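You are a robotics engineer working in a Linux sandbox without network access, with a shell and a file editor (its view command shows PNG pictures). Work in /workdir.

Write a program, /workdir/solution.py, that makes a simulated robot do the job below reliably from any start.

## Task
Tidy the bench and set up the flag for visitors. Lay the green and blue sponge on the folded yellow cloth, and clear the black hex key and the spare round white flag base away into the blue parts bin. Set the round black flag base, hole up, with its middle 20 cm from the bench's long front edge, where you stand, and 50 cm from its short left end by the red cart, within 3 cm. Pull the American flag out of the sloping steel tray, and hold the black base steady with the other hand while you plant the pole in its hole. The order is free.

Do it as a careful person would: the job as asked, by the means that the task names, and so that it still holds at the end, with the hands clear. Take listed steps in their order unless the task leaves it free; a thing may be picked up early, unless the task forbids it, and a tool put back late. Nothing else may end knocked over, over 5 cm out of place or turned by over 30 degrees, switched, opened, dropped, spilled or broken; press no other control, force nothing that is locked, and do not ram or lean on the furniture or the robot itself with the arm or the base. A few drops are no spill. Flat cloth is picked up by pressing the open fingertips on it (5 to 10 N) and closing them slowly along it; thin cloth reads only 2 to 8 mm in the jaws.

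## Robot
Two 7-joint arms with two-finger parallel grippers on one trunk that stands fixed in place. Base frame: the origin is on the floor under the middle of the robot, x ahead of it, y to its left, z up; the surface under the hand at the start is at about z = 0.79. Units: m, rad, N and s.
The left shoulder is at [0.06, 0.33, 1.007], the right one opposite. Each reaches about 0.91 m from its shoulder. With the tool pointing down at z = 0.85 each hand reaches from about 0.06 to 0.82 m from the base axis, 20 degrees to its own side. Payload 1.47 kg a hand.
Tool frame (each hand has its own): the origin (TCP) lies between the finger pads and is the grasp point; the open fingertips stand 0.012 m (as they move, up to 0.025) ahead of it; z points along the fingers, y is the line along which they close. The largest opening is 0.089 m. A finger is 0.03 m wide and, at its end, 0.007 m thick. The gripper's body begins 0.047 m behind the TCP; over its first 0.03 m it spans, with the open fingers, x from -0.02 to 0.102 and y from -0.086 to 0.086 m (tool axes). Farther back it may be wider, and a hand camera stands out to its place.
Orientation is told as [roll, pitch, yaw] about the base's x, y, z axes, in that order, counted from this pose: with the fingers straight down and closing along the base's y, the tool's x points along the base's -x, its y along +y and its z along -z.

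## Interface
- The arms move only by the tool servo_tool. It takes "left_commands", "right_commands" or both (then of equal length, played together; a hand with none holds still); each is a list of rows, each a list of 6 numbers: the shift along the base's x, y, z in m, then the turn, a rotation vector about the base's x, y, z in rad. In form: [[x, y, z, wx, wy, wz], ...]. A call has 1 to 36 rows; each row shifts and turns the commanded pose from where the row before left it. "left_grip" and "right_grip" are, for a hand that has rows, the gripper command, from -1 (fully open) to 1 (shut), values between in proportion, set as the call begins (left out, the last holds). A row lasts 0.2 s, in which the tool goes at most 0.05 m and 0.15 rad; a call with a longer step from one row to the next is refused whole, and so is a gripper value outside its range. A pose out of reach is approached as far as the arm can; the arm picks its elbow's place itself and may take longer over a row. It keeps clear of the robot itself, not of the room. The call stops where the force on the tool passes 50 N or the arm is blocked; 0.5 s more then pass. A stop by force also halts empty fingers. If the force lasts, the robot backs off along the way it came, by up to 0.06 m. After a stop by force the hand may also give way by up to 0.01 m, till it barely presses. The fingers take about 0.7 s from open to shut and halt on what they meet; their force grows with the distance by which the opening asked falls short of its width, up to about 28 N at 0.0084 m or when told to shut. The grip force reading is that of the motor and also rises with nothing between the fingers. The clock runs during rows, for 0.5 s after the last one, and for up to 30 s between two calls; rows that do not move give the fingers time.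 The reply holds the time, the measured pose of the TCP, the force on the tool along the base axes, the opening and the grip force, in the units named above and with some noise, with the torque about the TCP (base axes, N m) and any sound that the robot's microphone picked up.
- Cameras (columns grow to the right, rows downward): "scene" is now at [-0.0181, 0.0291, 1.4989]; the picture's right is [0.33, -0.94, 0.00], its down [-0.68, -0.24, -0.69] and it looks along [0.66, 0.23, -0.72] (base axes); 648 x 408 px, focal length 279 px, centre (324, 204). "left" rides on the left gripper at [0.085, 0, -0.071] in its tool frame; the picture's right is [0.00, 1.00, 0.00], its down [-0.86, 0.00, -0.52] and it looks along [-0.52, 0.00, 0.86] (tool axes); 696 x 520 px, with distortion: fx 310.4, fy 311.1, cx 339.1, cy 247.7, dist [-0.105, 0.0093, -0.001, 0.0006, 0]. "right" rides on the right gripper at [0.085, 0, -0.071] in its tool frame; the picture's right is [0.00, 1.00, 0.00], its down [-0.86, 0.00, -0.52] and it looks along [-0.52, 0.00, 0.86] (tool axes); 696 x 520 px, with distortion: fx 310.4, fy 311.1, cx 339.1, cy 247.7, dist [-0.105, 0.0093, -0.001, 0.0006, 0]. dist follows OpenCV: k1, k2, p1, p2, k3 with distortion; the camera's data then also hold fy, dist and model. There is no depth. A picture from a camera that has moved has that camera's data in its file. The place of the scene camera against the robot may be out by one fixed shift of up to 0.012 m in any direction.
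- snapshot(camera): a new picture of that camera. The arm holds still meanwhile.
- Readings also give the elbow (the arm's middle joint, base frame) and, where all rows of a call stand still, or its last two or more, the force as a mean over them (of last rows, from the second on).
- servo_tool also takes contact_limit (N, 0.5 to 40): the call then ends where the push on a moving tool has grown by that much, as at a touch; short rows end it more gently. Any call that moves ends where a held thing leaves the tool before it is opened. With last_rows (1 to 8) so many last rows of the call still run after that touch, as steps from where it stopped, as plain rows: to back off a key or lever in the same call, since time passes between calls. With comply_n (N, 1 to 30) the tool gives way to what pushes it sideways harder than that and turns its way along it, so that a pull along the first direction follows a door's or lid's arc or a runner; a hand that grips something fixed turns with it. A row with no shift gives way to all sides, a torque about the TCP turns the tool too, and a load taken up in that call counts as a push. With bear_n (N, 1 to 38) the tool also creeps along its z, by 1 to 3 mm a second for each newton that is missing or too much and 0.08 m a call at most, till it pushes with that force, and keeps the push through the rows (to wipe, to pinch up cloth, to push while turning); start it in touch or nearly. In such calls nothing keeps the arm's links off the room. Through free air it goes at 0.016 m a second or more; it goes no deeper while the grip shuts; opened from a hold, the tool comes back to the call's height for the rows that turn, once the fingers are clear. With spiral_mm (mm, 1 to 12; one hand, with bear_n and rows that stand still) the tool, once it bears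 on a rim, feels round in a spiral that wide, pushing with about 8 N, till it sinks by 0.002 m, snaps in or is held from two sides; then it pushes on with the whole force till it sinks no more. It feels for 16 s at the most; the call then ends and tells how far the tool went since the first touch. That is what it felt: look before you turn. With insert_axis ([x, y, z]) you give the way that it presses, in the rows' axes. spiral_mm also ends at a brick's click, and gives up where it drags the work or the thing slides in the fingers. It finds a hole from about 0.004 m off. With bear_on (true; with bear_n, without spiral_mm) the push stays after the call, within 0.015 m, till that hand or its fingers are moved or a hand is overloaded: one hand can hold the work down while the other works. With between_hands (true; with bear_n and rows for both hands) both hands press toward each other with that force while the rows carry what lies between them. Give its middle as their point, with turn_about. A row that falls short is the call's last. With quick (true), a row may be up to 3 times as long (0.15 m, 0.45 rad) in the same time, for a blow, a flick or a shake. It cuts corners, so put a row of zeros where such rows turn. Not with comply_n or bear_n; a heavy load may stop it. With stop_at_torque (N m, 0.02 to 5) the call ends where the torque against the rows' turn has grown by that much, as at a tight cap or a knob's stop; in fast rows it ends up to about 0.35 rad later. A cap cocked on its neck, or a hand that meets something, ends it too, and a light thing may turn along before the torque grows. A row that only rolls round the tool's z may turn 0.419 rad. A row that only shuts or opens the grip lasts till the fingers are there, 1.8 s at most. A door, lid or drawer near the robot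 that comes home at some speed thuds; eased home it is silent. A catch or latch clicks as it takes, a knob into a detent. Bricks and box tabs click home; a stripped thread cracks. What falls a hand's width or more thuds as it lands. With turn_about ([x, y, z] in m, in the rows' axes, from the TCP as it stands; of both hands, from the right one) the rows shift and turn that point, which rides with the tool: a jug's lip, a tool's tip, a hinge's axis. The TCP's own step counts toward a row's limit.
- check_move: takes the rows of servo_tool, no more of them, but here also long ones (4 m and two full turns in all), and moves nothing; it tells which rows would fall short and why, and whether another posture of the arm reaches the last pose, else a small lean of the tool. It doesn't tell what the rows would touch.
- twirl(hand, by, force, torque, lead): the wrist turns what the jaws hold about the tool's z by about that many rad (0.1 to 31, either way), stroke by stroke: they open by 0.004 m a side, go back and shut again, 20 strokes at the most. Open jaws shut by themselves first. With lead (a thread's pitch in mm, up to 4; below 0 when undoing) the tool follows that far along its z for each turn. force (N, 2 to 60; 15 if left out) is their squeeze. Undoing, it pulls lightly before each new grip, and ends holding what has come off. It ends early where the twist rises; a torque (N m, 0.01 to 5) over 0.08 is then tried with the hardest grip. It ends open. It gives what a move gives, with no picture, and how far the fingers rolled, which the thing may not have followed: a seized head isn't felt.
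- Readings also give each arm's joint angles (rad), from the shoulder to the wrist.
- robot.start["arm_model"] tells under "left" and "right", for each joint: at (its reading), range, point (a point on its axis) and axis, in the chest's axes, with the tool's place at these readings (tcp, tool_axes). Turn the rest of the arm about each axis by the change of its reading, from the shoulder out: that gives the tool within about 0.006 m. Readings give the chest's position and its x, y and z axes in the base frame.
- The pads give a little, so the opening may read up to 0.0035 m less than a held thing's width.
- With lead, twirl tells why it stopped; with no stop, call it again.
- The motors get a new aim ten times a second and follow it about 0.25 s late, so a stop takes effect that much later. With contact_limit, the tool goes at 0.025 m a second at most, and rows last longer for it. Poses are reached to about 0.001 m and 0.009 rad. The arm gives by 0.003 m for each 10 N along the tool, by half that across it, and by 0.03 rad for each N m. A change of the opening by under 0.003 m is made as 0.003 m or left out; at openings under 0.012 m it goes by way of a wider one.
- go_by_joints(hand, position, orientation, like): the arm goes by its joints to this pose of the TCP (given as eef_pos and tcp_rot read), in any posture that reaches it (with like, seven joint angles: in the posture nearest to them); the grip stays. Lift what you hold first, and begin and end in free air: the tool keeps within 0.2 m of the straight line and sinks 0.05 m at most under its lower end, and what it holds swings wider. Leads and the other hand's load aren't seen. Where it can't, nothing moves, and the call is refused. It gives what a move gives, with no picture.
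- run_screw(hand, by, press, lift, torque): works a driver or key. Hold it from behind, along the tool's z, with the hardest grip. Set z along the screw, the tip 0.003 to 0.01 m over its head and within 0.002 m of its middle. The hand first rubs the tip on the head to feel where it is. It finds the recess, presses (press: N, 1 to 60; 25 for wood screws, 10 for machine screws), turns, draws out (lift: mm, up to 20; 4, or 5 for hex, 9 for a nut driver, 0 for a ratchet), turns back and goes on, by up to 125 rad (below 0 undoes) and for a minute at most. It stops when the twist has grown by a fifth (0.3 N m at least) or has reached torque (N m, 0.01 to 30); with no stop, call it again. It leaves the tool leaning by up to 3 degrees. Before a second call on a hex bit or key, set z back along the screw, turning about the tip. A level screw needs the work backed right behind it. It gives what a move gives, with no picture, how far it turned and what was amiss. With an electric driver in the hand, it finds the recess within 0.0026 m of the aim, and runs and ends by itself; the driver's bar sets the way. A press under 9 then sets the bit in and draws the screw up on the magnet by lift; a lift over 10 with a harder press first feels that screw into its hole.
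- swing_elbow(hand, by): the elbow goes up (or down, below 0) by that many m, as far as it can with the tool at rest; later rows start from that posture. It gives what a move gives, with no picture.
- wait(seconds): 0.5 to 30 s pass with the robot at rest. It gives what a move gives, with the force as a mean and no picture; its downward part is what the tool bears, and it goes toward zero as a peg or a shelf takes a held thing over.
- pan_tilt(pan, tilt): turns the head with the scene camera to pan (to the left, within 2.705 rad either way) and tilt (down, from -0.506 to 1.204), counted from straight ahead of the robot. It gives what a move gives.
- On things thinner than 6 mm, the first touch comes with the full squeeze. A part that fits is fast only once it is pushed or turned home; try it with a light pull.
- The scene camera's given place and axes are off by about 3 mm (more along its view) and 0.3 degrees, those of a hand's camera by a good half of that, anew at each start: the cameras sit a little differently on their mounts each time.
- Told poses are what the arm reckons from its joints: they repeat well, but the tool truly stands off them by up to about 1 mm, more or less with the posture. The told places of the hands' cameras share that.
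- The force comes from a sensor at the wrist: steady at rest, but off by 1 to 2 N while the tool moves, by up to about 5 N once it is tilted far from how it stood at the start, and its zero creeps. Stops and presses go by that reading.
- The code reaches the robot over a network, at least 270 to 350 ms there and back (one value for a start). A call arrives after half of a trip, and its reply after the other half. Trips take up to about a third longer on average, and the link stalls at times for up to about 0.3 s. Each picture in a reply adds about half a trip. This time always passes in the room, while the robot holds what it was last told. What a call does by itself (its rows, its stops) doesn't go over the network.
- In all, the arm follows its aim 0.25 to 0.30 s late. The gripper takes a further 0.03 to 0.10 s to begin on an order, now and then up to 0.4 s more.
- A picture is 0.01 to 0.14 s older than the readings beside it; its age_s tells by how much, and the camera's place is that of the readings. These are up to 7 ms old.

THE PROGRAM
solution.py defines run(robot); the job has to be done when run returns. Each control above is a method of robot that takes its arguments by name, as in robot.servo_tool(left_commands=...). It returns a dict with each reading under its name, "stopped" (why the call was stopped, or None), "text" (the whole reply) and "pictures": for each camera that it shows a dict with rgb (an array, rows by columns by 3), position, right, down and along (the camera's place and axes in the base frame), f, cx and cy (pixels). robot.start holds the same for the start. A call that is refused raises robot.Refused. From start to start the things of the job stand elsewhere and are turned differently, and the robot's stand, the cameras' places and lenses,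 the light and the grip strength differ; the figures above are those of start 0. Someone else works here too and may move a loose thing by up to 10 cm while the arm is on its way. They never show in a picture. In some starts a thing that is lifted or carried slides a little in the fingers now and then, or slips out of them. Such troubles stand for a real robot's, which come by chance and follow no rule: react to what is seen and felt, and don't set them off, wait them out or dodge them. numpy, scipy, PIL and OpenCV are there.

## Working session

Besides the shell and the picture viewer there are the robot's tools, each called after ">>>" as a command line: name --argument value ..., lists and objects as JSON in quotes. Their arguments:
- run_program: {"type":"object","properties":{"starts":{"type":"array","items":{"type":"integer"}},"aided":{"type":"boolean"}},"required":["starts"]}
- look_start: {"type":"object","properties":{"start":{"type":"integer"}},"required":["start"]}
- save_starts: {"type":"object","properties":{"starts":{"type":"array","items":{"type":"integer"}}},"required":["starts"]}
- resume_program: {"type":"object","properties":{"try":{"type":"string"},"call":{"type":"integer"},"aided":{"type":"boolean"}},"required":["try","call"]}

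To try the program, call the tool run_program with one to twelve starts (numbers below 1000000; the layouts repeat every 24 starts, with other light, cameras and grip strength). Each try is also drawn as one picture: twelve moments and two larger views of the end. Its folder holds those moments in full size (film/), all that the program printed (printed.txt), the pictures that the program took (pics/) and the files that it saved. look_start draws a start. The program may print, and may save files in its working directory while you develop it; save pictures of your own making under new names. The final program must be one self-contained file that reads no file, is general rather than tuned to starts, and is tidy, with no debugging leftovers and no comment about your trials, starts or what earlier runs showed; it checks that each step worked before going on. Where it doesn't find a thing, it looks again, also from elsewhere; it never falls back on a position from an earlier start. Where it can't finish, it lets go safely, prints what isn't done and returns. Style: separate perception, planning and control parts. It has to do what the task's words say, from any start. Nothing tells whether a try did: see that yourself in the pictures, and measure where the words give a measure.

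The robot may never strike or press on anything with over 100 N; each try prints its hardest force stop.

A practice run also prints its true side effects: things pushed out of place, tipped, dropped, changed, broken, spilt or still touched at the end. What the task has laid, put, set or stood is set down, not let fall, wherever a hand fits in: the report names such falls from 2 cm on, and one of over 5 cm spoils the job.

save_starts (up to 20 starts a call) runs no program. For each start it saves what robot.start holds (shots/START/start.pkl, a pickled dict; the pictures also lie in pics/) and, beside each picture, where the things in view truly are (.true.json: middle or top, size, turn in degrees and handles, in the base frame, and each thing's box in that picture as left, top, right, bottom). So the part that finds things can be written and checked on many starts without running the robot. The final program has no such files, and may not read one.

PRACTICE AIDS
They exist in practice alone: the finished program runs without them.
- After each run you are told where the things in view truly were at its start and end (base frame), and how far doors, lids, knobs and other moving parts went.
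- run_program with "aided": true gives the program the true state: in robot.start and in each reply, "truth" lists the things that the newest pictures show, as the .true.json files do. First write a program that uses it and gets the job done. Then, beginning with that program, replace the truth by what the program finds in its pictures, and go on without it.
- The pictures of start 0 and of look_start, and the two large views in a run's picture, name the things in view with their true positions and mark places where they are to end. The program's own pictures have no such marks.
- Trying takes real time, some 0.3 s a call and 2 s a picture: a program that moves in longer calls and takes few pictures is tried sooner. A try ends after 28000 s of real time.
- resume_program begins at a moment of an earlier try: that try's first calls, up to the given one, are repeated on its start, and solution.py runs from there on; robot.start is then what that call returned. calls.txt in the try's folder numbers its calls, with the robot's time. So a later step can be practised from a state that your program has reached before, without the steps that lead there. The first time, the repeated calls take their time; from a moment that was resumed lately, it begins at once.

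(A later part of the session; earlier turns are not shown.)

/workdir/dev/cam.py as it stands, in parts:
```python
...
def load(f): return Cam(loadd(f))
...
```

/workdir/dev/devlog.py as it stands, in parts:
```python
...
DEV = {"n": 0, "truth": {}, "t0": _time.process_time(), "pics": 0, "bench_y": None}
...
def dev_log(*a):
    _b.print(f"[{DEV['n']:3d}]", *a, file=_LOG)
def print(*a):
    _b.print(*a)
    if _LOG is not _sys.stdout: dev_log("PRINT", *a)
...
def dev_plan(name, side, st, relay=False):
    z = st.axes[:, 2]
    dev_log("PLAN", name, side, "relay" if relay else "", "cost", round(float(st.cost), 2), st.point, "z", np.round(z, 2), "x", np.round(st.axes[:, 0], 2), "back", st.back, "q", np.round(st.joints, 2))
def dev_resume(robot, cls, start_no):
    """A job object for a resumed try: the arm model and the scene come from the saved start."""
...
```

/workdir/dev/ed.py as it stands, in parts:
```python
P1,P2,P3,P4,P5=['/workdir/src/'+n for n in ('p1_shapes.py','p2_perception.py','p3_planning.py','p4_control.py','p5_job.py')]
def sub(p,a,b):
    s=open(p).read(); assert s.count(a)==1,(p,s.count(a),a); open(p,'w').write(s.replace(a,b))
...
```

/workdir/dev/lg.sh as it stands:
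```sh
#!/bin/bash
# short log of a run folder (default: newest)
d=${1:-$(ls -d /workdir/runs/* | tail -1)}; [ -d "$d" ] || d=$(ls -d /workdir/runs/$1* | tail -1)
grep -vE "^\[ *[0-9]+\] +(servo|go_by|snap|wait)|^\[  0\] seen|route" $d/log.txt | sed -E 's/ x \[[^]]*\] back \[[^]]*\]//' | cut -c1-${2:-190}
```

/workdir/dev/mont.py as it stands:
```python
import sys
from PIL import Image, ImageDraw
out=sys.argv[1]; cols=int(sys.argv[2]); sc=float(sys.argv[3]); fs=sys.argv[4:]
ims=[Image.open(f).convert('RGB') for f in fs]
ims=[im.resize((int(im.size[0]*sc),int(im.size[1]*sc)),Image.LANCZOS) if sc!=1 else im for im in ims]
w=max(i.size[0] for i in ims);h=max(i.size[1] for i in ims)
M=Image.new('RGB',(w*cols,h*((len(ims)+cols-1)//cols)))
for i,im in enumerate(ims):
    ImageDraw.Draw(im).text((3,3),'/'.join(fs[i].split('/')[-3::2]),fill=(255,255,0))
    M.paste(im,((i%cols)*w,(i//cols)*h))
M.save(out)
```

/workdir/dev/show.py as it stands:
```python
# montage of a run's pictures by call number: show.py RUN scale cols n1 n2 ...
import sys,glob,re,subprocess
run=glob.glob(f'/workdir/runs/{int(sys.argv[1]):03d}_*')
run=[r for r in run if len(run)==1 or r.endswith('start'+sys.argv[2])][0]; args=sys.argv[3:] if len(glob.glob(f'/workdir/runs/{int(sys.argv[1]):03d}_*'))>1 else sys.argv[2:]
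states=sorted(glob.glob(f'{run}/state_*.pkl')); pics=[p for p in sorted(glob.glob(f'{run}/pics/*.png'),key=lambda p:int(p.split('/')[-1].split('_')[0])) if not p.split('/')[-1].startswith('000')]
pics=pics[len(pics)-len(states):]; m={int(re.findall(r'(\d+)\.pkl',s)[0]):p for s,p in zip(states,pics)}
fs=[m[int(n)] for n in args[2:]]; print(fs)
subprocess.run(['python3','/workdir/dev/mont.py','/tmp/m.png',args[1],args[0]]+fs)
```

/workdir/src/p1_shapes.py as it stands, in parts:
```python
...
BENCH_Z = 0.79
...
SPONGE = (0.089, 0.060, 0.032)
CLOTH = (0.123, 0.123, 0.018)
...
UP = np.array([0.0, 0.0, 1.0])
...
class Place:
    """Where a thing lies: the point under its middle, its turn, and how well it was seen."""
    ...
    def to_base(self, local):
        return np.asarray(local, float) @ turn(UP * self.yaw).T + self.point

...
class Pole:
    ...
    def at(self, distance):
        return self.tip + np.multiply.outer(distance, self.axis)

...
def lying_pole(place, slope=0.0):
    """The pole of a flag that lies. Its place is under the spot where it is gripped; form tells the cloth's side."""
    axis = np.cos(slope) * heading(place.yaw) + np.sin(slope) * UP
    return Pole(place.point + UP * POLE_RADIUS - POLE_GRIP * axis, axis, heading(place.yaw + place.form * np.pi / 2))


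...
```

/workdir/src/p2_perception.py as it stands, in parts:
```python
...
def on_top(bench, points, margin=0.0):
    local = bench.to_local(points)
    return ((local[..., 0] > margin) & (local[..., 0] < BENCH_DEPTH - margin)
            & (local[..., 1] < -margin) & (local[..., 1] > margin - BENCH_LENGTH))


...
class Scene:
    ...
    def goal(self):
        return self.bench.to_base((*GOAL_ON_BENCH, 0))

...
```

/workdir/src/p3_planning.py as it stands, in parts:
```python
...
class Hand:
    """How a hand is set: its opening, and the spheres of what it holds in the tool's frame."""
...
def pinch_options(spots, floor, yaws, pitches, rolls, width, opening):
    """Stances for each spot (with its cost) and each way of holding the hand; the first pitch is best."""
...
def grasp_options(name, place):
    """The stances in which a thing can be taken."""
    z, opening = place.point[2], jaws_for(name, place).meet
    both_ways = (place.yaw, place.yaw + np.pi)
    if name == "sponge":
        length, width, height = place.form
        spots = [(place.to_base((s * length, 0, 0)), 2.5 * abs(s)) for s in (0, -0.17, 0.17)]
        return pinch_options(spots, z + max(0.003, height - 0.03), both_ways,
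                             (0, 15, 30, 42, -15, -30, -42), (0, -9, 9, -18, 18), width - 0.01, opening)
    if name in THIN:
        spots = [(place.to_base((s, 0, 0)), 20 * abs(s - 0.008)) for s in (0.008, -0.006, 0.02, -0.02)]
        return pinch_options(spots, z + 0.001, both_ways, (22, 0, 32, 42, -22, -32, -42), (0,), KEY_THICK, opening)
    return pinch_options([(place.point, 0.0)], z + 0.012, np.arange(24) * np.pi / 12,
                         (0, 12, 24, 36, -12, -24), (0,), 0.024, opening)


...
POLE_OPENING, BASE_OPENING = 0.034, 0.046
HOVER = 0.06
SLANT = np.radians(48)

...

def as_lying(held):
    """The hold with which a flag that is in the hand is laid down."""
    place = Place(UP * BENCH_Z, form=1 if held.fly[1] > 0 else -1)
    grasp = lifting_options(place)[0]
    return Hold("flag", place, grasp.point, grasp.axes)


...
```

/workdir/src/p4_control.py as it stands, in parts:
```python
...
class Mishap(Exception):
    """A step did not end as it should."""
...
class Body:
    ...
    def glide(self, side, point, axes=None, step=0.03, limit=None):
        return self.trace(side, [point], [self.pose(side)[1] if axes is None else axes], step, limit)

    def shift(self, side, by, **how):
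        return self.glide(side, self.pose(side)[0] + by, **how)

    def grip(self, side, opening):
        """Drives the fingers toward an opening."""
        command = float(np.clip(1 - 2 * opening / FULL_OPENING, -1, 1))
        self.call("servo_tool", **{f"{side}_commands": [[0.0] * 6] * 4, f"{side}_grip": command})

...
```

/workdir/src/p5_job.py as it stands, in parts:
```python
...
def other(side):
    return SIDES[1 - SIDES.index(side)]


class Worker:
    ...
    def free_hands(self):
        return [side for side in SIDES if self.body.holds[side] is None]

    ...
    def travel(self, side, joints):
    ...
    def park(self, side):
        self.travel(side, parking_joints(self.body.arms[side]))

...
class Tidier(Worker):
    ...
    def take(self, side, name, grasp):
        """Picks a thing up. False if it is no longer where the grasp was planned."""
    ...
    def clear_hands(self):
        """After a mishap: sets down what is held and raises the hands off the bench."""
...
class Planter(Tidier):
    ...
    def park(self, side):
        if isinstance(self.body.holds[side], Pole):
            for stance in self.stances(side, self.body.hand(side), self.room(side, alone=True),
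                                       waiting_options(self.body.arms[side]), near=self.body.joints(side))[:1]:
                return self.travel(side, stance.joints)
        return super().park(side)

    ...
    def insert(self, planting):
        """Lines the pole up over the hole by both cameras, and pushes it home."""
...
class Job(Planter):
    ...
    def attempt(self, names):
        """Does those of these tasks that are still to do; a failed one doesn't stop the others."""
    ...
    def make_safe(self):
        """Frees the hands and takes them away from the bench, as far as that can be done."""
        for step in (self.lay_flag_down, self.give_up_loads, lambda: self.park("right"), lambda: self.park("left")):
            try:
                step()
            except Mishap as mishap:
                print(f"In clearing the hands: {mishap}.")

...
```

```bash
cd /workdir; sed -n 351,690p src/p5_job.py
```

```text
    def close_view(self, side):
        """A view for the pole, which stands in front of everything but the camera's own hand."""
        return self.balanced(View(self.body.picture(side), self.body.own_hand(side)))

    def find_pole(self, sides, guess, reach, lean, with_end=False):
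        """A pole near the guess, from two views at least half a radian apart; None if there is none."""
        sightings = []
        for bearing, pitches in pole_outlooks(guess):
            side = self.aim(guess.at(0.09), sides, [bearing], pitches, 0.27)
            view = side and self.close_view(side)
            plane = view and sight_pole(view, guess, (0.035, 0.15), reach, lean)
            if plane is None:
                continue
            for earlier_view, earlier in reversed(sightings):
                if abs(earlier[:3] @ plane[:3]) < 0.88:
                    pole = pole_in([earlier, plane], guess)
                    return with_end and (with_tip(view, pole) or with_tip(earlier_view, pole)) or pole
            sightings.append((view, plane))
        return None

    def plan_planting(self, held, axes, near=None):
        """A stance for each hand at the base, clear of one another, for a pole held so in a hand with these axes."""
        place, arm = self.scene.places.get("black", Place(self.scene.goal())), self.body.arms["right"]
        hand, room = Hand(2 * POLE_RADIUS, held.spheres()[5:]), self.room("right", ("black", "flag"), True)
        plans = []
        for steadying in self.stances("right", Hand(BASE_OPENING), room, steadying_options(place), thorough=True):
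            if plans and steadying.cost > min(plan[0] for plan in plans):
                break
            right = whole_arm(arm, Hand(2 * BOSS_RADIUS), steadying.working_joints, steadying.point, steadying.axes)
            plantings = self.stances("left", hand, Room(self.scene.solids(("black", "flag")), right),
                                     planting_options(held, axes, place, steadying.target, room), near=near)
            plans += [(steadying.cost + planting.cost, steadying, planting) for planting in plantings[:1]]
        if not plans:
            raise Mishap("the hands can't both get at the base")
        return min(plans, key=lambda plan: plan[0])[1:]

    def pole_grasp(self, pole, options, opening):
        """The grasp on a pole from which the left arm best gets on to planting it; None if it reaches none."""
        _, planting = self.plan_planting(pole.into(options[0].point, options[0].axes), options[0].axes)
        grasps = self.stances("left", Hand(opening), self.room("left", ("flag",), True), options, near=planting.joints)
        return grasps[0] if grasps else None

    def pull_flag(self, pole):
        body, grasp = self.body, self.pole_grasp(pole, pole_options(pole), POLE_OPENING)
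        if grasp is None:
            raise Mishap("the flag is out of reach")
        dev_pole("in tray", pole)  #DEV
        dev_plan("pole", "left", grasp)  #DEV
        body.grip("left", POLE_OPENING)
        self.travel("left", grasp.joints)
        plane = sight_pole(self.close_view("left"), pole, (0.04, 0.14), 0.012, 0.08)
        if plane is None:
            raise Mishap("the pole is not where it seemed to be")
        seen = pole_in([plane], pole)
        if body.glide("left", grasp.point + seen.at(POLE_GRIP) - pole.at(POLE_GRIP), step=0.004, limit=3):
            body.grip("left", 0.0)
            if body.grips("left") and body.width("left") < 0.009:
                body.holds["left"] = seen.into(*body.pose("left"))
                if body.shift("left", seen.axis * 0.06, step=0.004, limit=12):
                    self.scene.flag_solids, self.flag_left_tray = [], True
                    body.shift("left", -0.08 * heading(self.scene.bench.yaw), step=0.015)
                    return
        self.failed.append(grasp)
        body.let_go("left", POLE_OPENING)
        body.shift("left", grasp.back, step=0.01)
        raise Mishap("the pole could not be pulled out")

    def level_flag(self):
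        """Corrects the place of the lying flag, whose ends may rest on other things. Tells its slope."""
        place = self.scene.places["flag"]
        pole = self.find_pole(self.free_hands(), lying_pole(place), 0.06, 0.4, with_end=True)
        dev_pole("lying", pole or lying_pole(place))  #DEV
        if pole is None or pole.at(POLE_GRIP)[2] < BENCH_Z + 0.008:
            place.point[2] = BENCH_Z
            return 0.0
        place.point, place.yaw = pole.at(POLE_GRIP) - UP * POLE_RADIUS, np.arctan2(pole.axis[1], pole.axis[0])
        return np.arcsin(pole.axis[2])

    def lift_flag(self):
        """Picks the flag up from where it lies. Where the left hand can't, it is laid somewhere better."""
        slope, place = self.level_flag(), self.scene.places["flag"]
        grasp = self.pole_grasp(lying_pole(place, slope), lifting_options(place, slope), jaws_for("flag", place).meet)
        if grasp is None:
            plan = self.choose("flag", self.free_spots("flag"))
            if plan is None:
                del self.scene.places["flag"]
                raise Mishap("no hand can get at the flag")
            dev_plan("flag relay", plan[1], plan[2])  #DEV
            if self.take(plan[1], "flag", plan[2]):
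                self.put(plan[1], relay=True)
            return
        dev_plan("flag", "left", grasp)  #DEV
        if self.take("left", "flag", grasp):
            hold = self.body.holds["left"]
            self.body.holds["left"] = lying_pole(hold.place, slope).into(hold.point, hold.axes)
            self.rise("left")

    def fetch_flag(self):
        """Goes for the flag: in the tray as long as it may be there, else on the bench."""
        if not self.flag_left_tray and "flag" not in self.scene.places:
            pole = self.find_pole(["left"], self.scene.upright_in_tray(), 0.09, 0.25)
            if pole:
                self.scene.flag_solids = pole.parts()
                return self.pull_flag(pole)
        if "flag" not in self.scene.places:
            self.search("flag", np.r_[self.body.pose("left")[0][:2], BENCH_Z])
        self.scene.flag_solids, self.flag_left_tray = [], True
        return self.lift_flag()

    def held_pole(self):
        return self.body.holds["left"].out_of(*self.body.pose("left"))

    def measure_pole(self, reach, lean, with_end):
        """Corrects how the pole lies in the left hand, from a view of each hand's camera."""
        guess, views = self.held_pole(), [self.close_view(side) for side in SIDES]
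        planes = [sight_pole(view, guess, (0.004, 0.07), reach, lean) for view in views]
        pole = None if any(plane is None for plane in planes) else pole_in(planes, guess)
        if pole and with_end:
            pole = with_tip(views[1], pole)
        held = pole and pole.into(*self.body.pose("left"))
        dev_pole("held", pole or guess)  #DEV
        if not held or not sits_well(held):
            raise Skew("the pole does not sit in the hand as it should")
        self.body.holds["left"] = held
        if np.linalg.norm(pole.tip - guess.tip) > 0.015:
            raise Mishap("the pole has shifted in the hand")

    def steady_base(self, steadying):
        """Takes hold of the base, and on the way measures the pole that hovers over it."""
        body = self.body
        body.grip("right", BASE_OPENING)
        self.travel("right", steadying.joints)
        place = self.scene.places["black"]
        if self.check_place("right", "black", steadying) is None:
            raise Mishap("the black base has moved")
        self.scene.places["black"] = place
        self.move_tip(place.point + UP * (BOSS_HEIGHT + HOVER), step=0.015)
        self.measure_pole(0.03, 0.35, with_end=True)
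        if body.glide("right", steadying.point, step=0.004, limit=4):
            body.grip("right", 0.0)
            if 0.012 < body.width("right") < 0.03:
                return
        self.failed.append(steadying)
        raise Mishap("the black base could not be held")

    def sight_mouth(self, planting):
        """Draws the pole back, or tips it, till the left camera has the base in view. Tells where the hole opens."""
        place = expected = self.scene.places["black"]
        views = [self.close_view("right")]
        for slant in (SLANT, SLANT / 2):
            self.body.glide("left", *base_outlook(planting, place, slant), step=0.015)
            view = self.scene.masked("black", self.view("left"))
            dev_log("base in sight", view.sees(place.to_base(ring(DISC_RADIUS, 0, 24))))  #DEV
            if view.sees(place.to_base(ring(DISC_RADIUS, 0, 24))) > 0.2 + 0.3 * (slant == SLANT):
                views.append(view)
                break
        for reach in (0.014, 0.004):
            place = replace(place, point=nearest_in([sight_base(view, place, reach) for view in views], place.point))
        dev_seen(self, "black", place)  #DEV
        if place.distance(expected) > 0.015:
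            raise Mishap("the black base is not where it was held")
        return place.point + UP * BOSS_HEIGHT

    def move_tip(self, point, **how):
        """Brings the pole's tip to a point, with the pole upright."""
        held, axes = self.body.holds["left"], self.body.pose("left")[1]
        axes = align(axes @ held.axis, UP) @ axes
        return self.body.glide("left", point - axes @ held.tip, axes, **how)

    def feel_for_hole(self, mouth):
        """Taps the rim on both sides of the hole's likely place, so that the pole can't pass beside the boss,
        then round that place till the pole goes in. Tells the height of the rim; None if it failed."""
        guess, rim, doubt = HoleGuess(), mouth[2], 0.008
        aside = 0.004 * unit(self.body.pose("right")[1][:2, 2])
        for probe in [aside, -aside] + [None] * 12:
            self.move_tip(np.r_[mouth[:2] + (guess.best() if probe is None else probe), rim + doubt], step=0.002)
            self.body.shift("left", -UP * (2 * doubt + 0.003), step=0.001, limit=2)
            tip = self.held_pole().tip
            dev_log("tap", (tip - mouth) * 1e3)  #DEV
            if tip[2] < rim - doubt:
                return rim if probe is None else None
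            guess.rule_out((tip - mouth)[:2])
            rim, doubt = tip[2], 0.003
            self.body.shift("left", UP * doubt)
        return None

    def insert(self, planting):
        """Lines the pole up over the hole by both cameras, and pushes it home."""
        for _ in range(2):
            mouth = self.sight_mouth(planting)
            self.move_tip(mouth + UP * HOVER, step=0.015)
            if not self.move_tip(mouth + UP * 0.011, step=0.004, limit=3):
                break
            self.measure_pole(0.008, 0.12, with_end=False)
            rim = self.feel_for_hole(mouth)
            if rim is not None:
                home = not self.body.shift("left", -UP * HOLE_DEPTH, step=0.0015, limit=5)
                dev_log("depth", rim - self.held_pole().tip[2], home)  #DEV
                if home and rim - self.held_pole().tip[2] > 0.6 * HOLE_DEPTH:
                    return
            self.raise_pole(planting)
        self.failed.append(planting)
        raise Mishap("the pole did not go into the hole")

    def raise_pole(self, planting):
        rise = (planting.point + planting.back - self.body.pose("left")[0])[2]
        self.body.shift("left", UP * max(rise, 0), step=0.005)

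    def leave_base(self, steadying):
        self.body.grip("right", BASE_OPENING)
        self.body.shift("right", steadying.back * (0.4, 0.4, 0.15), step=0.005)
        self.body.glide("right", steadying.point + steadying.back, step=0.015)

    def plant(self):
        """Plants the held flag in the base and lets go of both. Tells how the pole was left."""
        body = self.body
        steadying, planting = self.plan_planting(body.holds["left"], body.pose("left")[1], body.joints("left"))
        dev_plan("steady", "right", steadying)  #DEV
        dev_plan("plant", "left", planting)  #DEV
        self.park("right")
        self.travel("left", planting.joints)
        try:
            self.steady_base(steadying)
            self.insert(planting)
            pole = self.held_pole()
            body.let_go("left", POLE_OPENING)
            body.shift("left", planting.back * (0.6, 0.6, 0.35), step=0.008)
            body.glide("left", planting.point + planting.back, step=0.015)
            self.scene.flag_solids = pole.parts()
            return pole
        finally:
            if body.holds["left"]:
                self.raise_pole(planting)
            if body.pose("right")[0][2] < steadying.point[2] + 0.06:
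                self.leave_base(steadying)

    def flag_stands(self, pole):
        """Whether the pole, with the hands away from it, still stands as it was left."""
        for side in SIDES:
            self.park(side)
        seen = self.find_pole(SIDES, pole, 0.02, 0.15)
        dev_pole("standing", seen or pole)  #DEV
        return seen is not None and np.linalg.norm(seen.tip - pole.tip) < 0.015 and seen.axis[2] > 0.985

    def lay_flag_down(self):
        if isinstance(self.body.holds["left"], Pole):
            self.body.holds["left"] = as_lying(self.body.holds["left"])
        self.clear_hands()

    def set_up_flag(self):
        """Plants the flag. One that has fallen, or that twice sits badly in the hand, is taken up from the bench."""
        self.bring("black")
        skews = 0
        for _ in range(10):
            try:
                if self.body.holds["left"] is None:
                    self.fetch_flag()
                if self.body.holds["left"]:
                    self.bring("black")
                    if self.flag_stands(self.plant()):
                        return
            except Mishap as mishap:
                print(f"With the flag: {mishap}.")
                skews += isinstance(mishap, Skew)
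                if skews == 2:
                    skews = 0
                    self.lay_flag_down()
                self.clear_hands()
        raise Mishap("too many tries failed")


class Job(Planter):
    """The whole job, and what is left undone of it."""

    def __init__(self, robot):
        super().__init__(robot)
        self.undone = dict.fromkeys(TASKS, "it was not begun")

    def attempt(self, names):
        """Does those of these tasks that are still to do; a failed one doesn't stop the others."""
        for name in filter(self.undone.__contains__, names):
            try:
                self.set_up_flag() if name == "flag" else self.bring(name)
                del self.undone[name]
            except Mishap as mishap:
                self.undone[name] = str(mishap)
                self.make_safe()

    def give_up_loads(self):
        """The last resort: lowers what is still held till it meets something, and lets go."""
        for side in SIDES:
            point = self.body.pose(side)[0]
            if self.body.holds[side] and on_top(self.scene.bench, point, 0.03):
                self.body.shift(side, UP * (BENCH_Z - point[2]), step=0.004, limit=3)
                self.body.let_go(side, self.body.width(side) + 0.025)
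                self.rise(side)

    def make_safe(self):
        """Frees the hands and takes them away from the bench, as far as that can be done."""
        for step in (self.lay_flag_down, self.give_up_loads, lambda: self.park("right"), lambda: self.park("left")):
            try:
                step()
            except Mishap as mishap:
                print(f"In clearing the hands: {mishap}.")

    def inspect(self):
        """Looks at the cloth and the bin once more; what is no longer there is to be done again."""
        for name in ("sponge", "white"):
            side = name not in self.undone and self.aim(self.scene.places[name].point, SIDES)
            if side:
                view = self.view(side)
                self.review_supports(view)
                if self.scene.is_gone(name, view) or not self.scene.is_home(name):
                    del self.scene.places[name]
                    self.undone[name] = "it did not stay in its place"

    def work(self):
        self.survey()
        try:
            self.attempt(("sponge", "key", "black", "key", "white", "sponge", "key", "black", "flag"))
            self.inspect()
            self.attempt(("sponge", "white"))
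        finally:
            self.make_safe()


def run(robot):
    job = Job(robot)
    try:
        job.work()
    except Mishap as mishap:
        print(f"Stopped: {mishap}.")
    for name, why in job.undone.items():
        print(f"Not done: {TASKS[name]} ({why}).")
    if not job.undone:
        print("The bench is tidy and the flag stands.")
```

```bash
cd /workdir; cat dev/exp9.py dev/devlog.py dev/ed.py dev/build.py dev/fake.py; cat dev/exp_args.json; ls runs/032_start53 runs/032_start53/pics | head -80
```

```text
def dev_before_flag(robot, start_no):
    job = dev_resume(robot, Job, start_no); sc = job.scene
    sc.places.pop("key", None); sc.places.pop("white", None)
    sc.places["sponge"] = Place(sc.places["cloth"].point + UP * CLOTH[2], 0.0, 1.0, SPONGE)
    sc.places["black"] = Place(sc.goal())
    job.undone = {"flag": "no"}
    return job
def dev_which(robot):
    import json
    return json.load(open("/workdir/dev/exp_args.json"))
def run(robot):
    args = dev_which(robot); job = dev_before_flag(robot, args["start"]); body = job.body
    if args.get("drop"):
        plant, state = job.plant, {"n": 0}
        def dropping():
            state["n"] += 1
            if state["n"] == 1:
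                p, a = body.pose("left"); t = job.scene.bench.to_base(args["drop"])
                body.glide("left", t, turn(UP * args.get("spin", 0)) @ a, step=0.02)
                body.grip("left", 0.03); body.grip("left", 0.0)
            return plant()
        job.plant = dropping
    if args.get("skew"):
        measure, state2 = job.measure_pole, {"n": 0}
        def skewed(*a, **k):
            state2["n"] += 1
            if state2["n"] <= 2: raise Skew("pretended")
            return measure(*a, **k)
        job.measure_pole = skewed
    job.attempt(("flag",)); job.make_safe(); print(job.undone)
import time as _time, pickle as _pickle
np.set_printoptions(precision=4, suppress=True, linewidth=220)
DEV = {"n": 0, "truth": {}, "t0": _time.process_time(), "pics": 0, "bench_y": None}
import builtins as _b, os as _os, sys as _sys
_LOG = _sys.stdout if _os.environ.get("DEVOUT") or _os.getcwd() == "/workdir" and __name__ == "solution" else open("log.txt", "w", buffering=1)
def dev_log(*a):
    _b.print(f"[{DEV['n']:3d}]", *a, file=_LOG)
def print(*a):
    _b.print(*a)
    if _LOG is not _sys.stdout: dev_log("PRINT", *a)
def dev_truth(reply):
    tr = reply.get("truth") if hasattr(reply, "get") else None
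    if not tr: return
    things = tr["things"] if isinstance(tr, dict) and "things" in tr else tr
    if isinstance(things, dict): things = [t for v in things.values() for t in (v["things"] if isinstance(v, dict) else v)]
    for t in things:
        if not isinstance(t, dict): continue
        n = {'folded cleaning cloth': 'cloth', 'parts bin': 'bin', 'hex key': 'key', 'pin block': 'block', 'small american flag': 'flag', "black stand's hole": 'hole'}.get(t["name"], t["name"])
        if n == 'flag desk stand': DEV["truth"].setdefault('_stands', []).append(t); DEV["truth"]['_stands'] = DEV["truth"]['_stands'][-2:]
        DEV["truth"][n] = t
def dev_call(body, control, args, reply):
    DEV["n"] += 1
    dev_truth(reply)
    if control == "snapshot":
        cam = args["camera"]
        _pickle.dump({"readings": {k: v for k, v in body.readings.items() if k not in ("pictures", "text")}, "truth": reply.get("truth"), "holds": {s: h and dict(h.__dict__, place=getattr(h, 'place', None) and h.place.__dict__) for s, h in body.holds.items()}}, open(f"state_{DEV['n']:03d}.pkl", "wb"))
        dev_log("   snap", cam); return
    side = args.get("hand") or ("left" if "left_commands" in args else "right")
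    extra = {k: (round(v, 2) if isinstance(v, float) else v) for k, v in args.items() if k not in ("hand", "position", "orientation", "like", "left_commands", "right_commands")}
    sound = [l for l in reply["text"].split("\n") if "sound" in l.lower() or "heard" in l.lower() or "spiral" in l.lower() or "felt" in l.lower()]
    dev_log("  ", control[:5], side[0], extra or "", "p", body.reading(side, "eef_pos"), "w", body.width(side), "gf", body.reading(side, "grip_force"), "F", body.reading(side, "ft_force"), "t", reply["time"], "cpu", round(_time.process_time() - DEV["t0"]), ("STOP " + str(reply["stopped"])) if reply["stopped"] else "", sound or "")
def dev_seen(job, name, place):
    if not DEV["truth"]: dev_truth(job.start)
    if place is None: return dev_log("seen", name, None)
    T = DEV["truth"]; t = T.get(name); e = ""
    if name in ("white", "black") and T.get('_stands'):
        t = min(T['_stands'], key=lambda t: np.linalg.norm(np.array(t["centre"][:2]) - place.point[:2]))
    if t and "centre" in t:
        c = np.array(t["centre"][:2])
        if name == "key" and "yaw" in t: c = c + .0155 * heading(np.radians(t['yaw'] - 90))[:2] - .001 * heading(np.radians(t['yaw']))[:2]
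        e = f"err {np.round((place.point[:2] - c) * 1e3, 1)} tyaw {t.get('yaw')} tilt {t.get('tilt')}"
    dev_log("seen", name, place.point, f"yaw {np.degrees(place.yaw):.0f} q {place.quality:.2f}", place.form, e)
def dev_bench(job):
    dev_log("bench", job.scene.bench.point, round(np.degrees(job.scene.bench.yaw), 2), "goal", job.scene.goal())
def dev_plan(name, side, st, relay=False):
    z = st.axes[:, 2]
    dev_log("PLAN", name, side, "relay" if relay else "", "cost", round(float(st.cost), 2), st.point, "z", np.round(z, 2), "x", np.round(st.axes[:, 0], 2), "back", st.back, "q", np.round(st.joints, 2))
def dev_resume(robot, cls, start_no):
    """A job object for a resumed try: the arm model and the scene come from the saved start."""
    class Fake:
        Refused = robot.Refused
        start = _pickle.load(open(f"/workdir/shots/{start_no}/start.pkl", "rb"))
    job = cls(Fake()); pictures = [Fake.start["pictures"][s] for s in SIDES]
    job.scene = Scene(job.bench_from(dict(zip(SIDES, pictures))))
    job.notice(ON_BENCH, [job.view(s, p) for s, p in zip(SIDES, pictures)])
    job.body.robot = robot; job.body.call("wait", seconds=0.5)
    return job
def dev_pole(what, pole):
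    t = DEV["truth"].get("flag")
    dev_log("pole", what, pole.tip, pole.axis, "centre", pole.at(0.139), "truth", t and (t["centre"], t.get("tilt")), DEV["truth"].get("hole", {}).get("top"))
P1,P2,P3,P4,P5=['/workdir/src/'+n for n in ('p1_shapes.py','p2_perception.py','p3_planning.py','p4_control.py','p5_job.py')]
def sub(p,a,b):
    s=open(p).read(); assert s.count(a)==1,(p,s.count(a),a); open(p,'w').write(s.replace(a,b))
def between(p,a,b,new):
    s=open(p).read(); assert s.count(a)==1,(p,s.count(a),a); i=s.index(a); j=s.index(b,i+1) if b else len(s); open(p,'w').write(s[:i]+new+s[j:])
import sys,glob,re
final='final' in sys.argv
parts=[open(f).read().rstrip('\n')+'\n' for f in sorted(glob.glob('/workdir/src/p*.py'))]
if final:
    s='\n\n'.join(parts); s=''.join(l for l in s.splitlines(True) if not l.rstrip().endswith('#DEV'))
else:
    s='\n\n'.join(parts[:1]+[open('/workdir/dev/devlog.py').read()]+parts[1:])
    for a in sys.argv[1:]:
        if a.endswith('.py'): s+='\n\n'+open(a).read()
compile(s,'solution.py','exec'); open('/workdir/solution.py','w').write(s); print(len(s.splitlines()),'lines')
# plans from the start pictures only, no robot
import sys,pickle,time,json
sys.path.insert(0,'/workdir'); import solution as S; from solution import *
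class R:
    class Refused(Exception): pass
def job_for(s):
    r=R(); r.start=pickle.load(open(f'/workdir/shots/{s}/start.pkl','rb'))
    S.DEV['truth'].clear()
    for c in ('left','right'): dev_truth({'truth':json.load(open(f'/workdir/shots/{s}/pics/000_{c}.true.json'))})
    j=Planter(r); j.park=lambda side:None; j.aim=lambda *a,**k:None; j.survey(); return j
if __name__=='__main__':
  for s in map(int,sys.argv[1:]):
    print('=====',s); t=time.time(); j=job_for(s)
    j.body.spheres=lambda side:whole_arm(j.body.arms[side],Hand(0.05),q:=parking_joints(j.body.arms[side]),*(x[0] for x in j.body.arms[side].pose(q)))
    for n in HOMES:
        t=time.time()
        if n not in j.scene.places: continue
        plan=j.plan_move(n,True)
        if not plan: print('NOPLAN',n); continue
        side,g,relay=plan; t1=time.time()-t; pl=j.scene.places.pop(n); hold=Hold(n,pl,g.point,g.axes); arm=j.body.arms[side]
        sts=j.settings(side,hold,j.free_spots(n) if relay else j.targets(n),g.working_joints); room=j.room(side); res='HIGH'; st=sts[0]
        for k,c in enumerate(distinct(sts)[:6]):
            r=low_route(arm,Hand(jaws_for(n,pl).squeeze+0.005,hold.spheres()),room,j.scene.bench,(g.point+g.back*0.012/0.11,g.axes),c,g.point[2])
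            if r and can_follow(arm,room,g.working_joints,*r): res=f"{k} "+''.join('%x'%int(round(z*100)) for z in r[0][:,2]-g.point[2]); st=c; break
        print('RES',n,side,'relay'*relay,f'{g.cost:.2f} {st.cost:.2f} z {g.axes[:,2].round(2)} y {g.axes[2,1]:.2f} spin {np.degrees(turn_between(g.axes,st.axes)[2]):.0f}',res,f'{t1:.1f} {time.time()-t-t1:.1f}s')
        j.scene.places[n]=replace(pl,point=st.target.point,yaw=st.target.yaw)
{"start":8,"drop":[0.22,-0.45,0.22]}
runs/032_start53:
calls.txt
film
film.png
log.txt
pics
printed.txt
solution.py
state_006.pkl
state_010.pkl
state_014.pkl
state_017.pkl
state_023.pkl
state_030.pkl
state_033.pkl
state_036.pkl
state_043.pkl
state_050.pkl
state_053.pkl
state_056.pkl
state_066.pkl
state_070.pkl
state_073.pkl
state_078.pkl
state_085.pkl
state_087.pkl
state_090.pkl
state_094.pkl
state_102.pkl
state_105.pkl
state_108.pkl
state_111.pkl
state_114.pkl
state_117.pkl
state_120.pkl
state_123.pkl
state_126.pkl
state_129.pkl
state_132.pkl
state_135.pkl
state_138.pkl
state_141.pkl
state_144.pkl
state_147.pkl
state_150.pkl
state_153.pkl
state_156.pkl
state_158.pkl

runs/032_start53/pics:
000_left.json
000_left.png
000_right.json
000_right.png
000_scene.json
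000_scene.png
008_right.json
008_right.png
013_left.json
013_left.png
018_left.json
018_left.png
023_left.json
023_left.png
031_left.json
031_left.png
040_left.json
040_left.png
044_left.json
044_left.png
048_left.json
048_left.png
057_left.json
057_left.png
065_left.json
065_left.png
069_left.json
069_left.png
073_left.json
073_left.png
```

```bash
cd /workdir; sed -n 88,135p runs/032_start53/calls.txt | cut -c1-200; dev/lg.sh 032_start53 180 | sed -n '/in tray/,$p' | head -90
```

```text
88 227.5 s go_by_joints
89 229.0 s go_by_joints
90 229.3 s snapshot
91 233.7 s servo_tool
92 239.1 s go_by_joints
93 241.5 s go_by_joints
94 241.8 s snapshot
95 246.6 s servo_tool
96 248.7 s servo_tool
97 252.5 s servo_tool
98 254.7 s servo_tool
99 259.5 s go_by_joints
100 261.5 s servo_tool
101 264.1 s go_by_joints
102 264.4 s snapshot
103 271.1 s go_by_joints
104 273.2 s go_by_joints
105 273.6 s snapshot
106 278.4 s go_by_joints
107 281.1 s go_by_joints
108 281.5 s snapshot
109 286.0 s go_by_joints
110 287.4 s go_by_joints
111 287.7 s snapshot
112 292.5 s go_by_joints
113 294.5 s go_by_joints
114 294.9 s snapshot
115 299.6 s go_by_joints
116 301.0 s go_by_joints
117 301.4 s snapshot
118 306.1 s go_by_joints
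119 308.0 s go_by_joints
120 308.4 s snapshot
121 312.3 s go_by_joints
122 313.8 s go_by_joints
123 314.1 s snapshot
124 318.6 s go_by_joints
125 320.4 s go_by_joints
126 320.8 s snapshot
127 325.2 s go_by_joints
128 326.6 s go_by_joints
129 326.9 s snapshot
130 331.4 s go_by_joints
131 333.3 s go_by_joints
132 333.7 s snapshot
133 338.2 s go_by_joints
134 339.6 s go_by_joints
135 339.9 s snapshot
[ 90] pole in tray [0.7267 0.3997 0.9494] [0.0014 0.2451 0.9695] centre [0.7268 0.4338 1.0841] truth ([0.728, 0.432, 1.081], 15) [0.463, 0.189, 0.797]
[ 90] PLAN pole left  cost 1.23 [0.7197 0.4221 1.0545] z [ 0.64  0.2  -0.74] q [-0.05 -0.03 -0.06  2.04 -0.32  0.42 -2.39]
[ 94] pole line rival 0.0 0.0627 0.63 seen 0.1 off -0.0004 slope 0.003
[ 98] PLAN steady right  cost 0.27 [0.4683 0.1876 0.837 ] z [-0.56  0.47 -0.68] q [0.5  0.96 0.13 0.9  0.67 1.56 1.17]
[ 98] PLAN plant left  cost 2.0 [0.4568 0.1854 0.9047] z [ 0.7   0.25 -0.67] q [ 0.98 -0.61 -0.07  2.72 -1.03  1.03 -1.31]
[ 99] PRINT With the flag: the left hand lost what it held.
[102] seen bin [0.3312 0.2368 0.79  ] yaw 70 q 0.95 None err [-6.8 -2.2] tyaw 159.0 tilt 0
[102] seen flag [0.6965 0.4295 0.79  ] yaw 92 q 0.85 1 err [  0.5 -38.5] tyaw -179.0 tilt 90
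[105] pole line rival 0.0178 0.0755 0.66 seen 0.115 off 0.0018 slope -0.025
[105] pole lying [0.6992 0.3295 0.7925] [-0.0274  0.9996  0.    ] centre [0.6954 0.4685 0.7925] truth ([0.696, 0.468, 0.793], 90) [0.463, 0.189, 0.797]
[105] PRINT With the flag: no hand can get at the flag.
[108] rate bin 0.9284701114488348
[108] seen flag [0.695 0.431 0.79 ] yaw 92 q 0.87 1 err [ -1. -37.] tyaw -179.0 tilt 90
[111] pole line rival 0.0171 0.0717 0.62 seen 0.115 off 0.0004 slope -0.012
[111] pole lying [0.6977 0.331  0.7925] [-0.0274  0.9996  0.    ] centre [0.6939 0.47   0.7925] truth ([0.696, 0.468, 0.793], 90) [0.463, 0.189, 0.797]
[111] PRINT With the flag: no hand can get at the flag.
[114] rate bin 0.9268825750049672
[114] seen flag [0.695 0.429 0.79 ] yaw 92 q 0.87 1 err [ -1. -39.] tyaw -179.0 tilt 90
[117] pole line rival 0.0164 0.0738 0.64 seen 0.115 off 0.0005 slope -0.031
[117] pole lying [0.6985 0.3291 0.7925] [-0.0349  0.9994  0.    ] centre [0.6936 0.468  0.7925] truth ([0.696, 0.468, 0.793], 90) [0.463, 0.189, 0.797]
[117] PRINT With the flag: no hand can get at the flag.
[120] rate bin 0.9319796954314721
[120] seen flag [0.6955 0.43   0.79  ] yaw 92 q 0.87 1 err [ -0.5 -38. ] tyaw -179.0 tilt 90
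[123] pole line rival 0.0163 0.0734 0.64 seen 0.115 off 0.0011 slope -0.026
[123] pole lying [0.6982 0.33   0.7925] [-0.0274  0.9996  0.    ] centre [0.6944 0.469  0.7925] truth ([0.696, 0.468, 0.793], 90) [0.463, 0.189, 0.797]
[123] PRINT With the flag: no hand can get at the flag.
[126] rate bin 0.9275743475622091
[126] seen flag [0.695 0.431 0.79 ] yaw 92 q 0.95 1 err [ -1. -37.] tyaw -179.0 tilt 90
[129] pole line rival 0.0149 0.075 0.65 seen 0.115 off 0.0007 slope -0.031
[129] pole lying [0.6985 0.3311 0.7925] [-0.0349  0.9994  0.    ] centre [0.6936 0.47   0.7925] truth ([0.696, 0.468, 0.793], 90) [0.463, 0.189, 0.797]
[129] PRINT With the flag: no hand can get at the flag.
[132] rate bin 0.931180625630676
[132] seen flag [0.6955 0.43   0.79  ] yaw 92 q 0.87 1 err [ -0.5 -38. ] tyaw -179.0 tilt 90
[135] pole line rival 0.0173 0.0744 0.65 seen 0.115 off 0.0007 slope -0.01
[135] pole lying [0.6982 0.33   0.7925] [-0.0274  0.9996  0.    ] centre [0.6944 0.469  0.7925] truth ([0.696, 0.468, 0.793], 90) [0.463, 0.189, 0.797]
[135] PRINT With the flag: no hand can get at the flag.
[138] rate bin 0.9293589220089833
[138] seen flag [0.696  0.4255 0.79  ] yaw 91 q 0.95 1 err [  0.  -42.5] tyaw -179.0 tilt 90
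[141] pole line rival 0.0167 0.0737 0.64 seen 0.115 off 0.0011 slope -0.02
[141] pole lying [0.698  0.3255 0.7925] [-0.0199  0.9998  0.    ] centre [0.6952 0.4645 0.7925] truth ([0.696, 0.468, 0.793], 90) [0.463, 0.189, 0.797]
[141] PRINT With the flag: no hand can get at the flag.
[144] rate bin 0.9311954536228942
[144] seen flag [0.695 0.427 0.79 ] yaw 92 q 0.96 1 err [ -1. -41.] tyaw -179.0 tilt 90
[147] pole line rival 0.0161 0.0711 0.62 seen 0.115 off 0.0001 slope -0.012
[147] pole lying [0.6985 0.3271 0.7925] [-0.0349  0.9994  0.    ] centre [0.6936 0.466  0.7925] truth ([0.696, 0.468, 0.793], 90) [0.463, 0.189, 0.797]
[147] PRINT With the flag: no hand can get at the flag.
[150] rate bin 0.9286846275752774
[150] seen flag [0.696  0.4305 0.79  ] yaw 92 q 0.78 1 err [  0.  -37.5] tyaw -179.0 tilt 90
[153] pole line rival 0.0163 0.0722 0.63 seen 0.115 off 0.001 slope -0.016
[153] pole lying [0.6987 0.3305 0.7925] [-0.0274  0.9996  0.    ] centre [0.6949 0.4695 0.7925] truth ([0.696, 0.468, 0.793], 90) [0.463, 0.189, 0.797]
[153] PRINT With the flag: no hand can get at the flag.
[156] rate bin 0.8705712219812003
[156] rate sponge 0.9519458544839255
[158] rate bin 0.9250210614995787
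[158] rate white 0.7768519520759583
[159] PRINT Not done: planting the flag (too many tries failed).
```

```bash
cd /workdir; python3 dev/show.py 032 53 1 2 94 102 105 108; ls runs/032_start53/film
```

```text
['/workdir/runs/032_start53/pics/119_left.png', '/workdir/runs/032_start53/pics/128_left.png', '/workdir/runs/032_start53/pics/132_left.png', '/workdir/runs/032_start53/pics/135_left.png']
00_0s.png
01_24s.png
02_45s.png
03_72s.png
04_98s.png
05_125s.png
06_166s.png
07_203s.png
08_241s.png
09_286s.png
10_338s.png
11_394s.png
```

View /tmp/m.png

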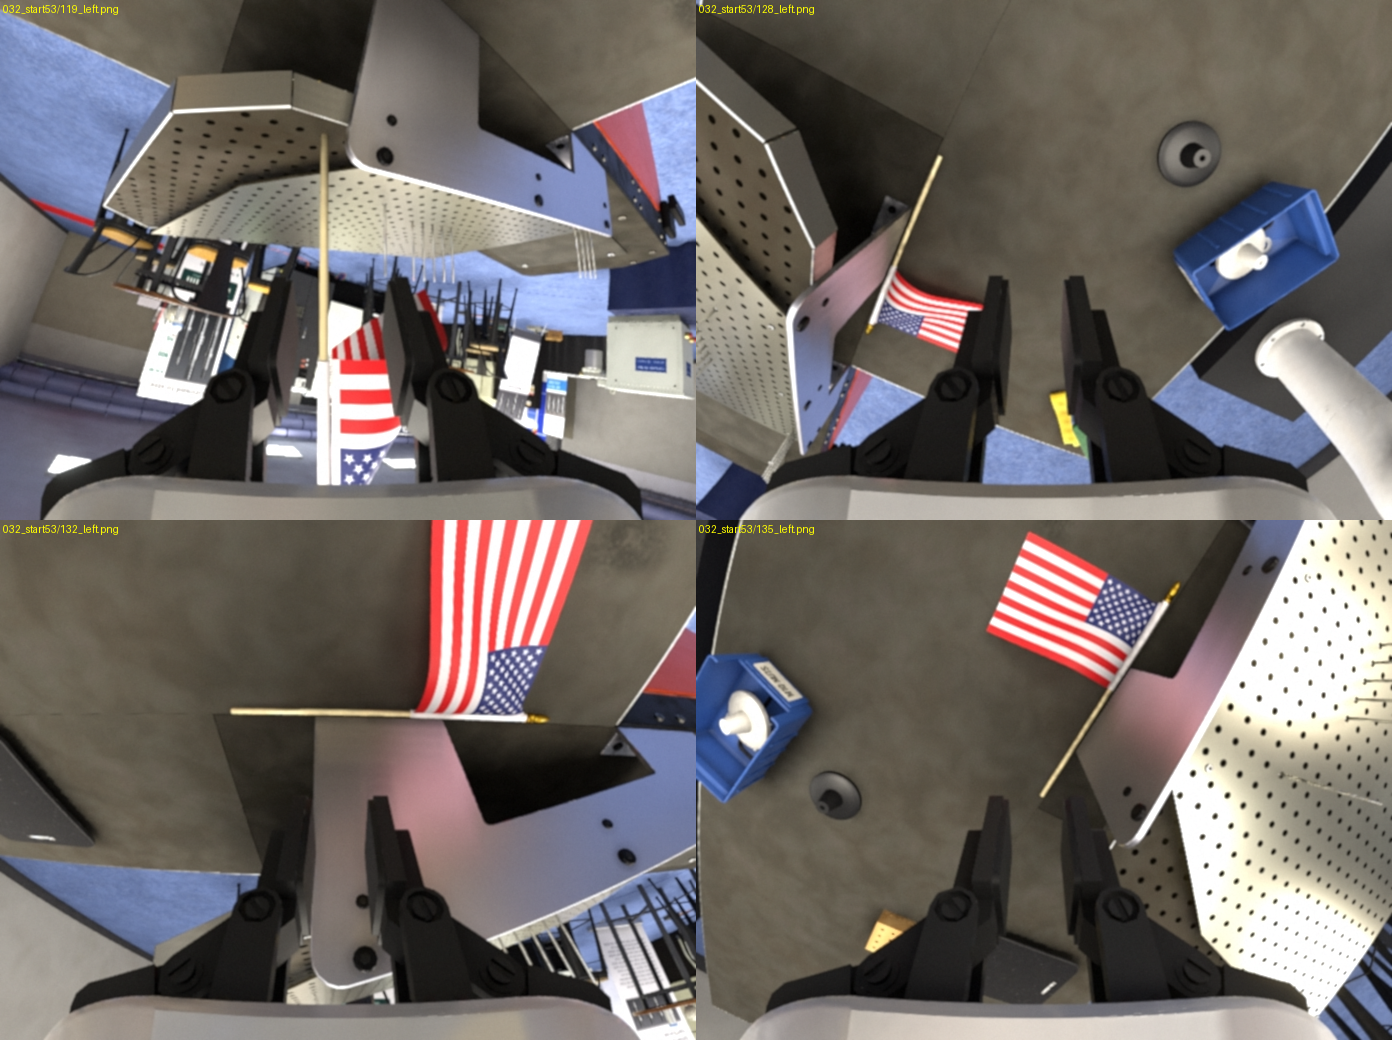

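```bash
cd /workdir; rm -rf /tmp/src_bak_c; cp -r src /tmp/src_bak_c; cat > /tmp/e.py <<'EOF'
import sys; sys.path.insert(0,'/workdir/dev')
from ed import *
sub(P3,'''        spots = [(place.to_base((s, 0, 0)), 20 * abs(s - 0.008)) for s in (0.008, -0.006, 0.02, -0.02)]
''','''        along = (0.008, -0.006, 0.02, -0.02) + (0.036, -0.045, -0.07) * (name == "flag")
        spots = [(place.to_base((s, 0, 0)), 20 * abs(s - 0.008)) for s in along]
''')
sub(P3,'''def as_lying(held):''','''def dragging_options(pole, bench, room):
    """Stances that put the shut fingertips on the lying flag's cloth, with room to draw it away from the pole."""
    spots = [(pole.at(0.2) + out * pole.fly, 10 * out) for out in (0.04, 0.06, 0.09)]
    options = pinch_options(spots, BENCH_Z + 0.002, np.arange(12) * np.pi / 6, (0, 15, 30), (0,), 0.0, 0.0)
    ends = np.array([option.point + DRAG * pole.fly for option in options])
    gaps = Hand(0.0).gaps(room, ends, np.array([option.axes for option in options]), True)
    return list(itertools.compress(options, (gaps > 0.005) & on_top(bench, ends, 0.03)))


def as_lying(held):''')
sub(P3,'''HOVER = 0.06
''','''HOVER, DRAG = 0.06, 0.07
''')
sub(P5,'''            if plan is None:
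                del self.scene.places["flag"]
                raise Mishap("no hand can get at the flag")
            dev_plan("flag relay", plan[1], plan[2])  #DEV
            if self.take(plan[1], "flag", plan[2]):
''','''            dev_log("flag relay", plan and plan[:2])  #DEV
            if plan is None:
                self.drag_flag()
            elif self.take(plan[1], "flag", plan[2]):
''')
sub(P5,'''    def lift_flag(self):''','''    def drag_flag(self):
        """Draws the lying flag by its cloth away from what keeps the fingers off its pole."""
        body, pole = self.body, lying_pole(self.scene.places.pop("flag"))
        choices = []
        for side in self.free_hands():
            room = self.room(side, alone=True)
            stances = self.stances(side, Hand(0.0), room, dragging_options(pole, self.scene.bench, room))
            choices += [(stance.cost, side, stance) for stance in stances[:1]]
        if not choices:
            raise Mishap("no hand can get at the flag")
        _, side, stance = min(choices, key=lambda choice: choice[0])
        dev_plan("drag", side, stance)  #DEV
        self.failed.append(stance)
        self.park(other(side))
        body.grip(side, 0.0)
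        self.travel(side, stance.joints)
        if body.glide(side, stance.point + UP * 0.012, step=0.004, limit=4):
            body.glide(side, stance.point - UP * 0.006, step=0.001, limit=4)
            body.shift(side, DRAG * pole.fly, step=0.004, limit=15)
        self.clear_hands()

    def lift_flag(self):''')
EOF
python3 /tmp/e.py
cat > dev/exp10.py <<'EOF'
def run(robot):
    import json
    args = json.load(open("/workdir/dev/exp_args.json"))
    job = dev_resume(robot, Job, args["start"]); sc = job.scene
    sc.places.pop("key", None); sc.places.pop("white", None)
    sc.places["sponge"] = Place(sc.places["cloth"].point + UP * CLOTH[2], 0.0, 1.0, SPONGE)
    sc.places["black"] = Place(sc.goal())
    job.undone = {"flag": "no"}
    job.flag_left_tray = True; sc.flag_solids = []
    job.attempt(("flag",)); job.make_safe(); print(job.undone)
EOF
echo '{"start":5}' > dev/exp_args.json; python3 dev/build.py dev/exp10.py; ls shots
```

```text
2432 lines
0
1
10
11
2
3
4
5
6
7
8
9
```

>>> resume_program --try "032_start53" --call 100 --aided true

```text
start 53: the program ran to its end; ended at 486 s after 94 calls; force stops 0; side effects: none; picture: runs/033_start53/film.png
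truly, at the start (base frame, m): sponge middle [0.801, 0.194, 0.806]; folded cleaning cloth middle [0.32, 0.571, 0.8], turned -135.0 degrees; flag desk stand middle [0.615, 0.18, 0.806], turned -90.0 degrees; demo bench top [0.64, -0.01, 0.79], turned -90.0 degrees; small american flag middle [0.728, 0.432, 1.081], turned 124.0 degrees; black stand's hole top [0.615, 0.18, 0.797], turned -90.0 degrees; flag desk stand middle [0.585, 0.483, 0.806], turned 170.0 degrees; parts bin middle [0.338, 0.239, 0.822], turned 159.0 degrees; hex key middle [0.475, 0.512, 0.792], turned -124.0 degrees
truly, at the end (base frame, m): sponge middle [0.323, 0.574, 0.826]; folded cleaning cloth middle [0.32, 0.571, 0.8], turned -135.0 degrees; flag desk stand middle [0.457, 0.187, 0.806], turned -121.0 degrees; demo bench top [0.64, -0.01, 0.79], turned -90.0 degrees; small american flag middle [0.456, 0.193, 0.937], turned -180.0 degrees; black stand's hole top [0.457, 0.187, 0.797], turned -121.0 degrees; flag desk stand middle [0.336, 0.243, 0.821], turned 85.0 degrees; parts bin middle [0.338, 0.239, 0.822], turned 159.0 degrees; hex key middle [0.35, 0.23, 0.796], turned -111.0 degrees; flag cloth middle [0.434, 0.241, 0.982], its own corners [[0.451, 0.194, 0.949], [0.445, 0.27, 0.906], [0.488, 0.294, 0.995], [0.45, 0.199, 1.05]], 24% lying open; washer middle [0.309, 0.223, 0.795], turned -111.0 degrees; bolt middle [0.357, 0.232, 0.803], turned -108.0 degrees; small checkered flag middle [0.584, -0.627, 0.937], turned 90.0 degrees; flag cloth middle [0.626, -0.608, 0.968], its own corners [[0.585, -0.623, 0.949], [0.659, -0.585, 0.889], [0.666, -0.673, 0.94], [0.588, -0.62, 1.05]], 37% lying open; flag desk stand middle [0.58, -0.63, 0.806], turned -90.0 degrees
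truly, parts that move: button slides from 0 (shut) to 2 (open) mm: -0 at the start, -0 to -0 on the way, -0 at the end; turntable plate turns from 0 (shut) to 360 (open) degrees: 0 at the start, 0 to 0 on the way, 0 at the end; kitchen scale tare button slides from 0 (shut) to 2 (open) mm: -0 at the start, -0 to -0 on the way, -0 at the end
In clearing the hands: the left arm did not get where it was sent.
{}
```

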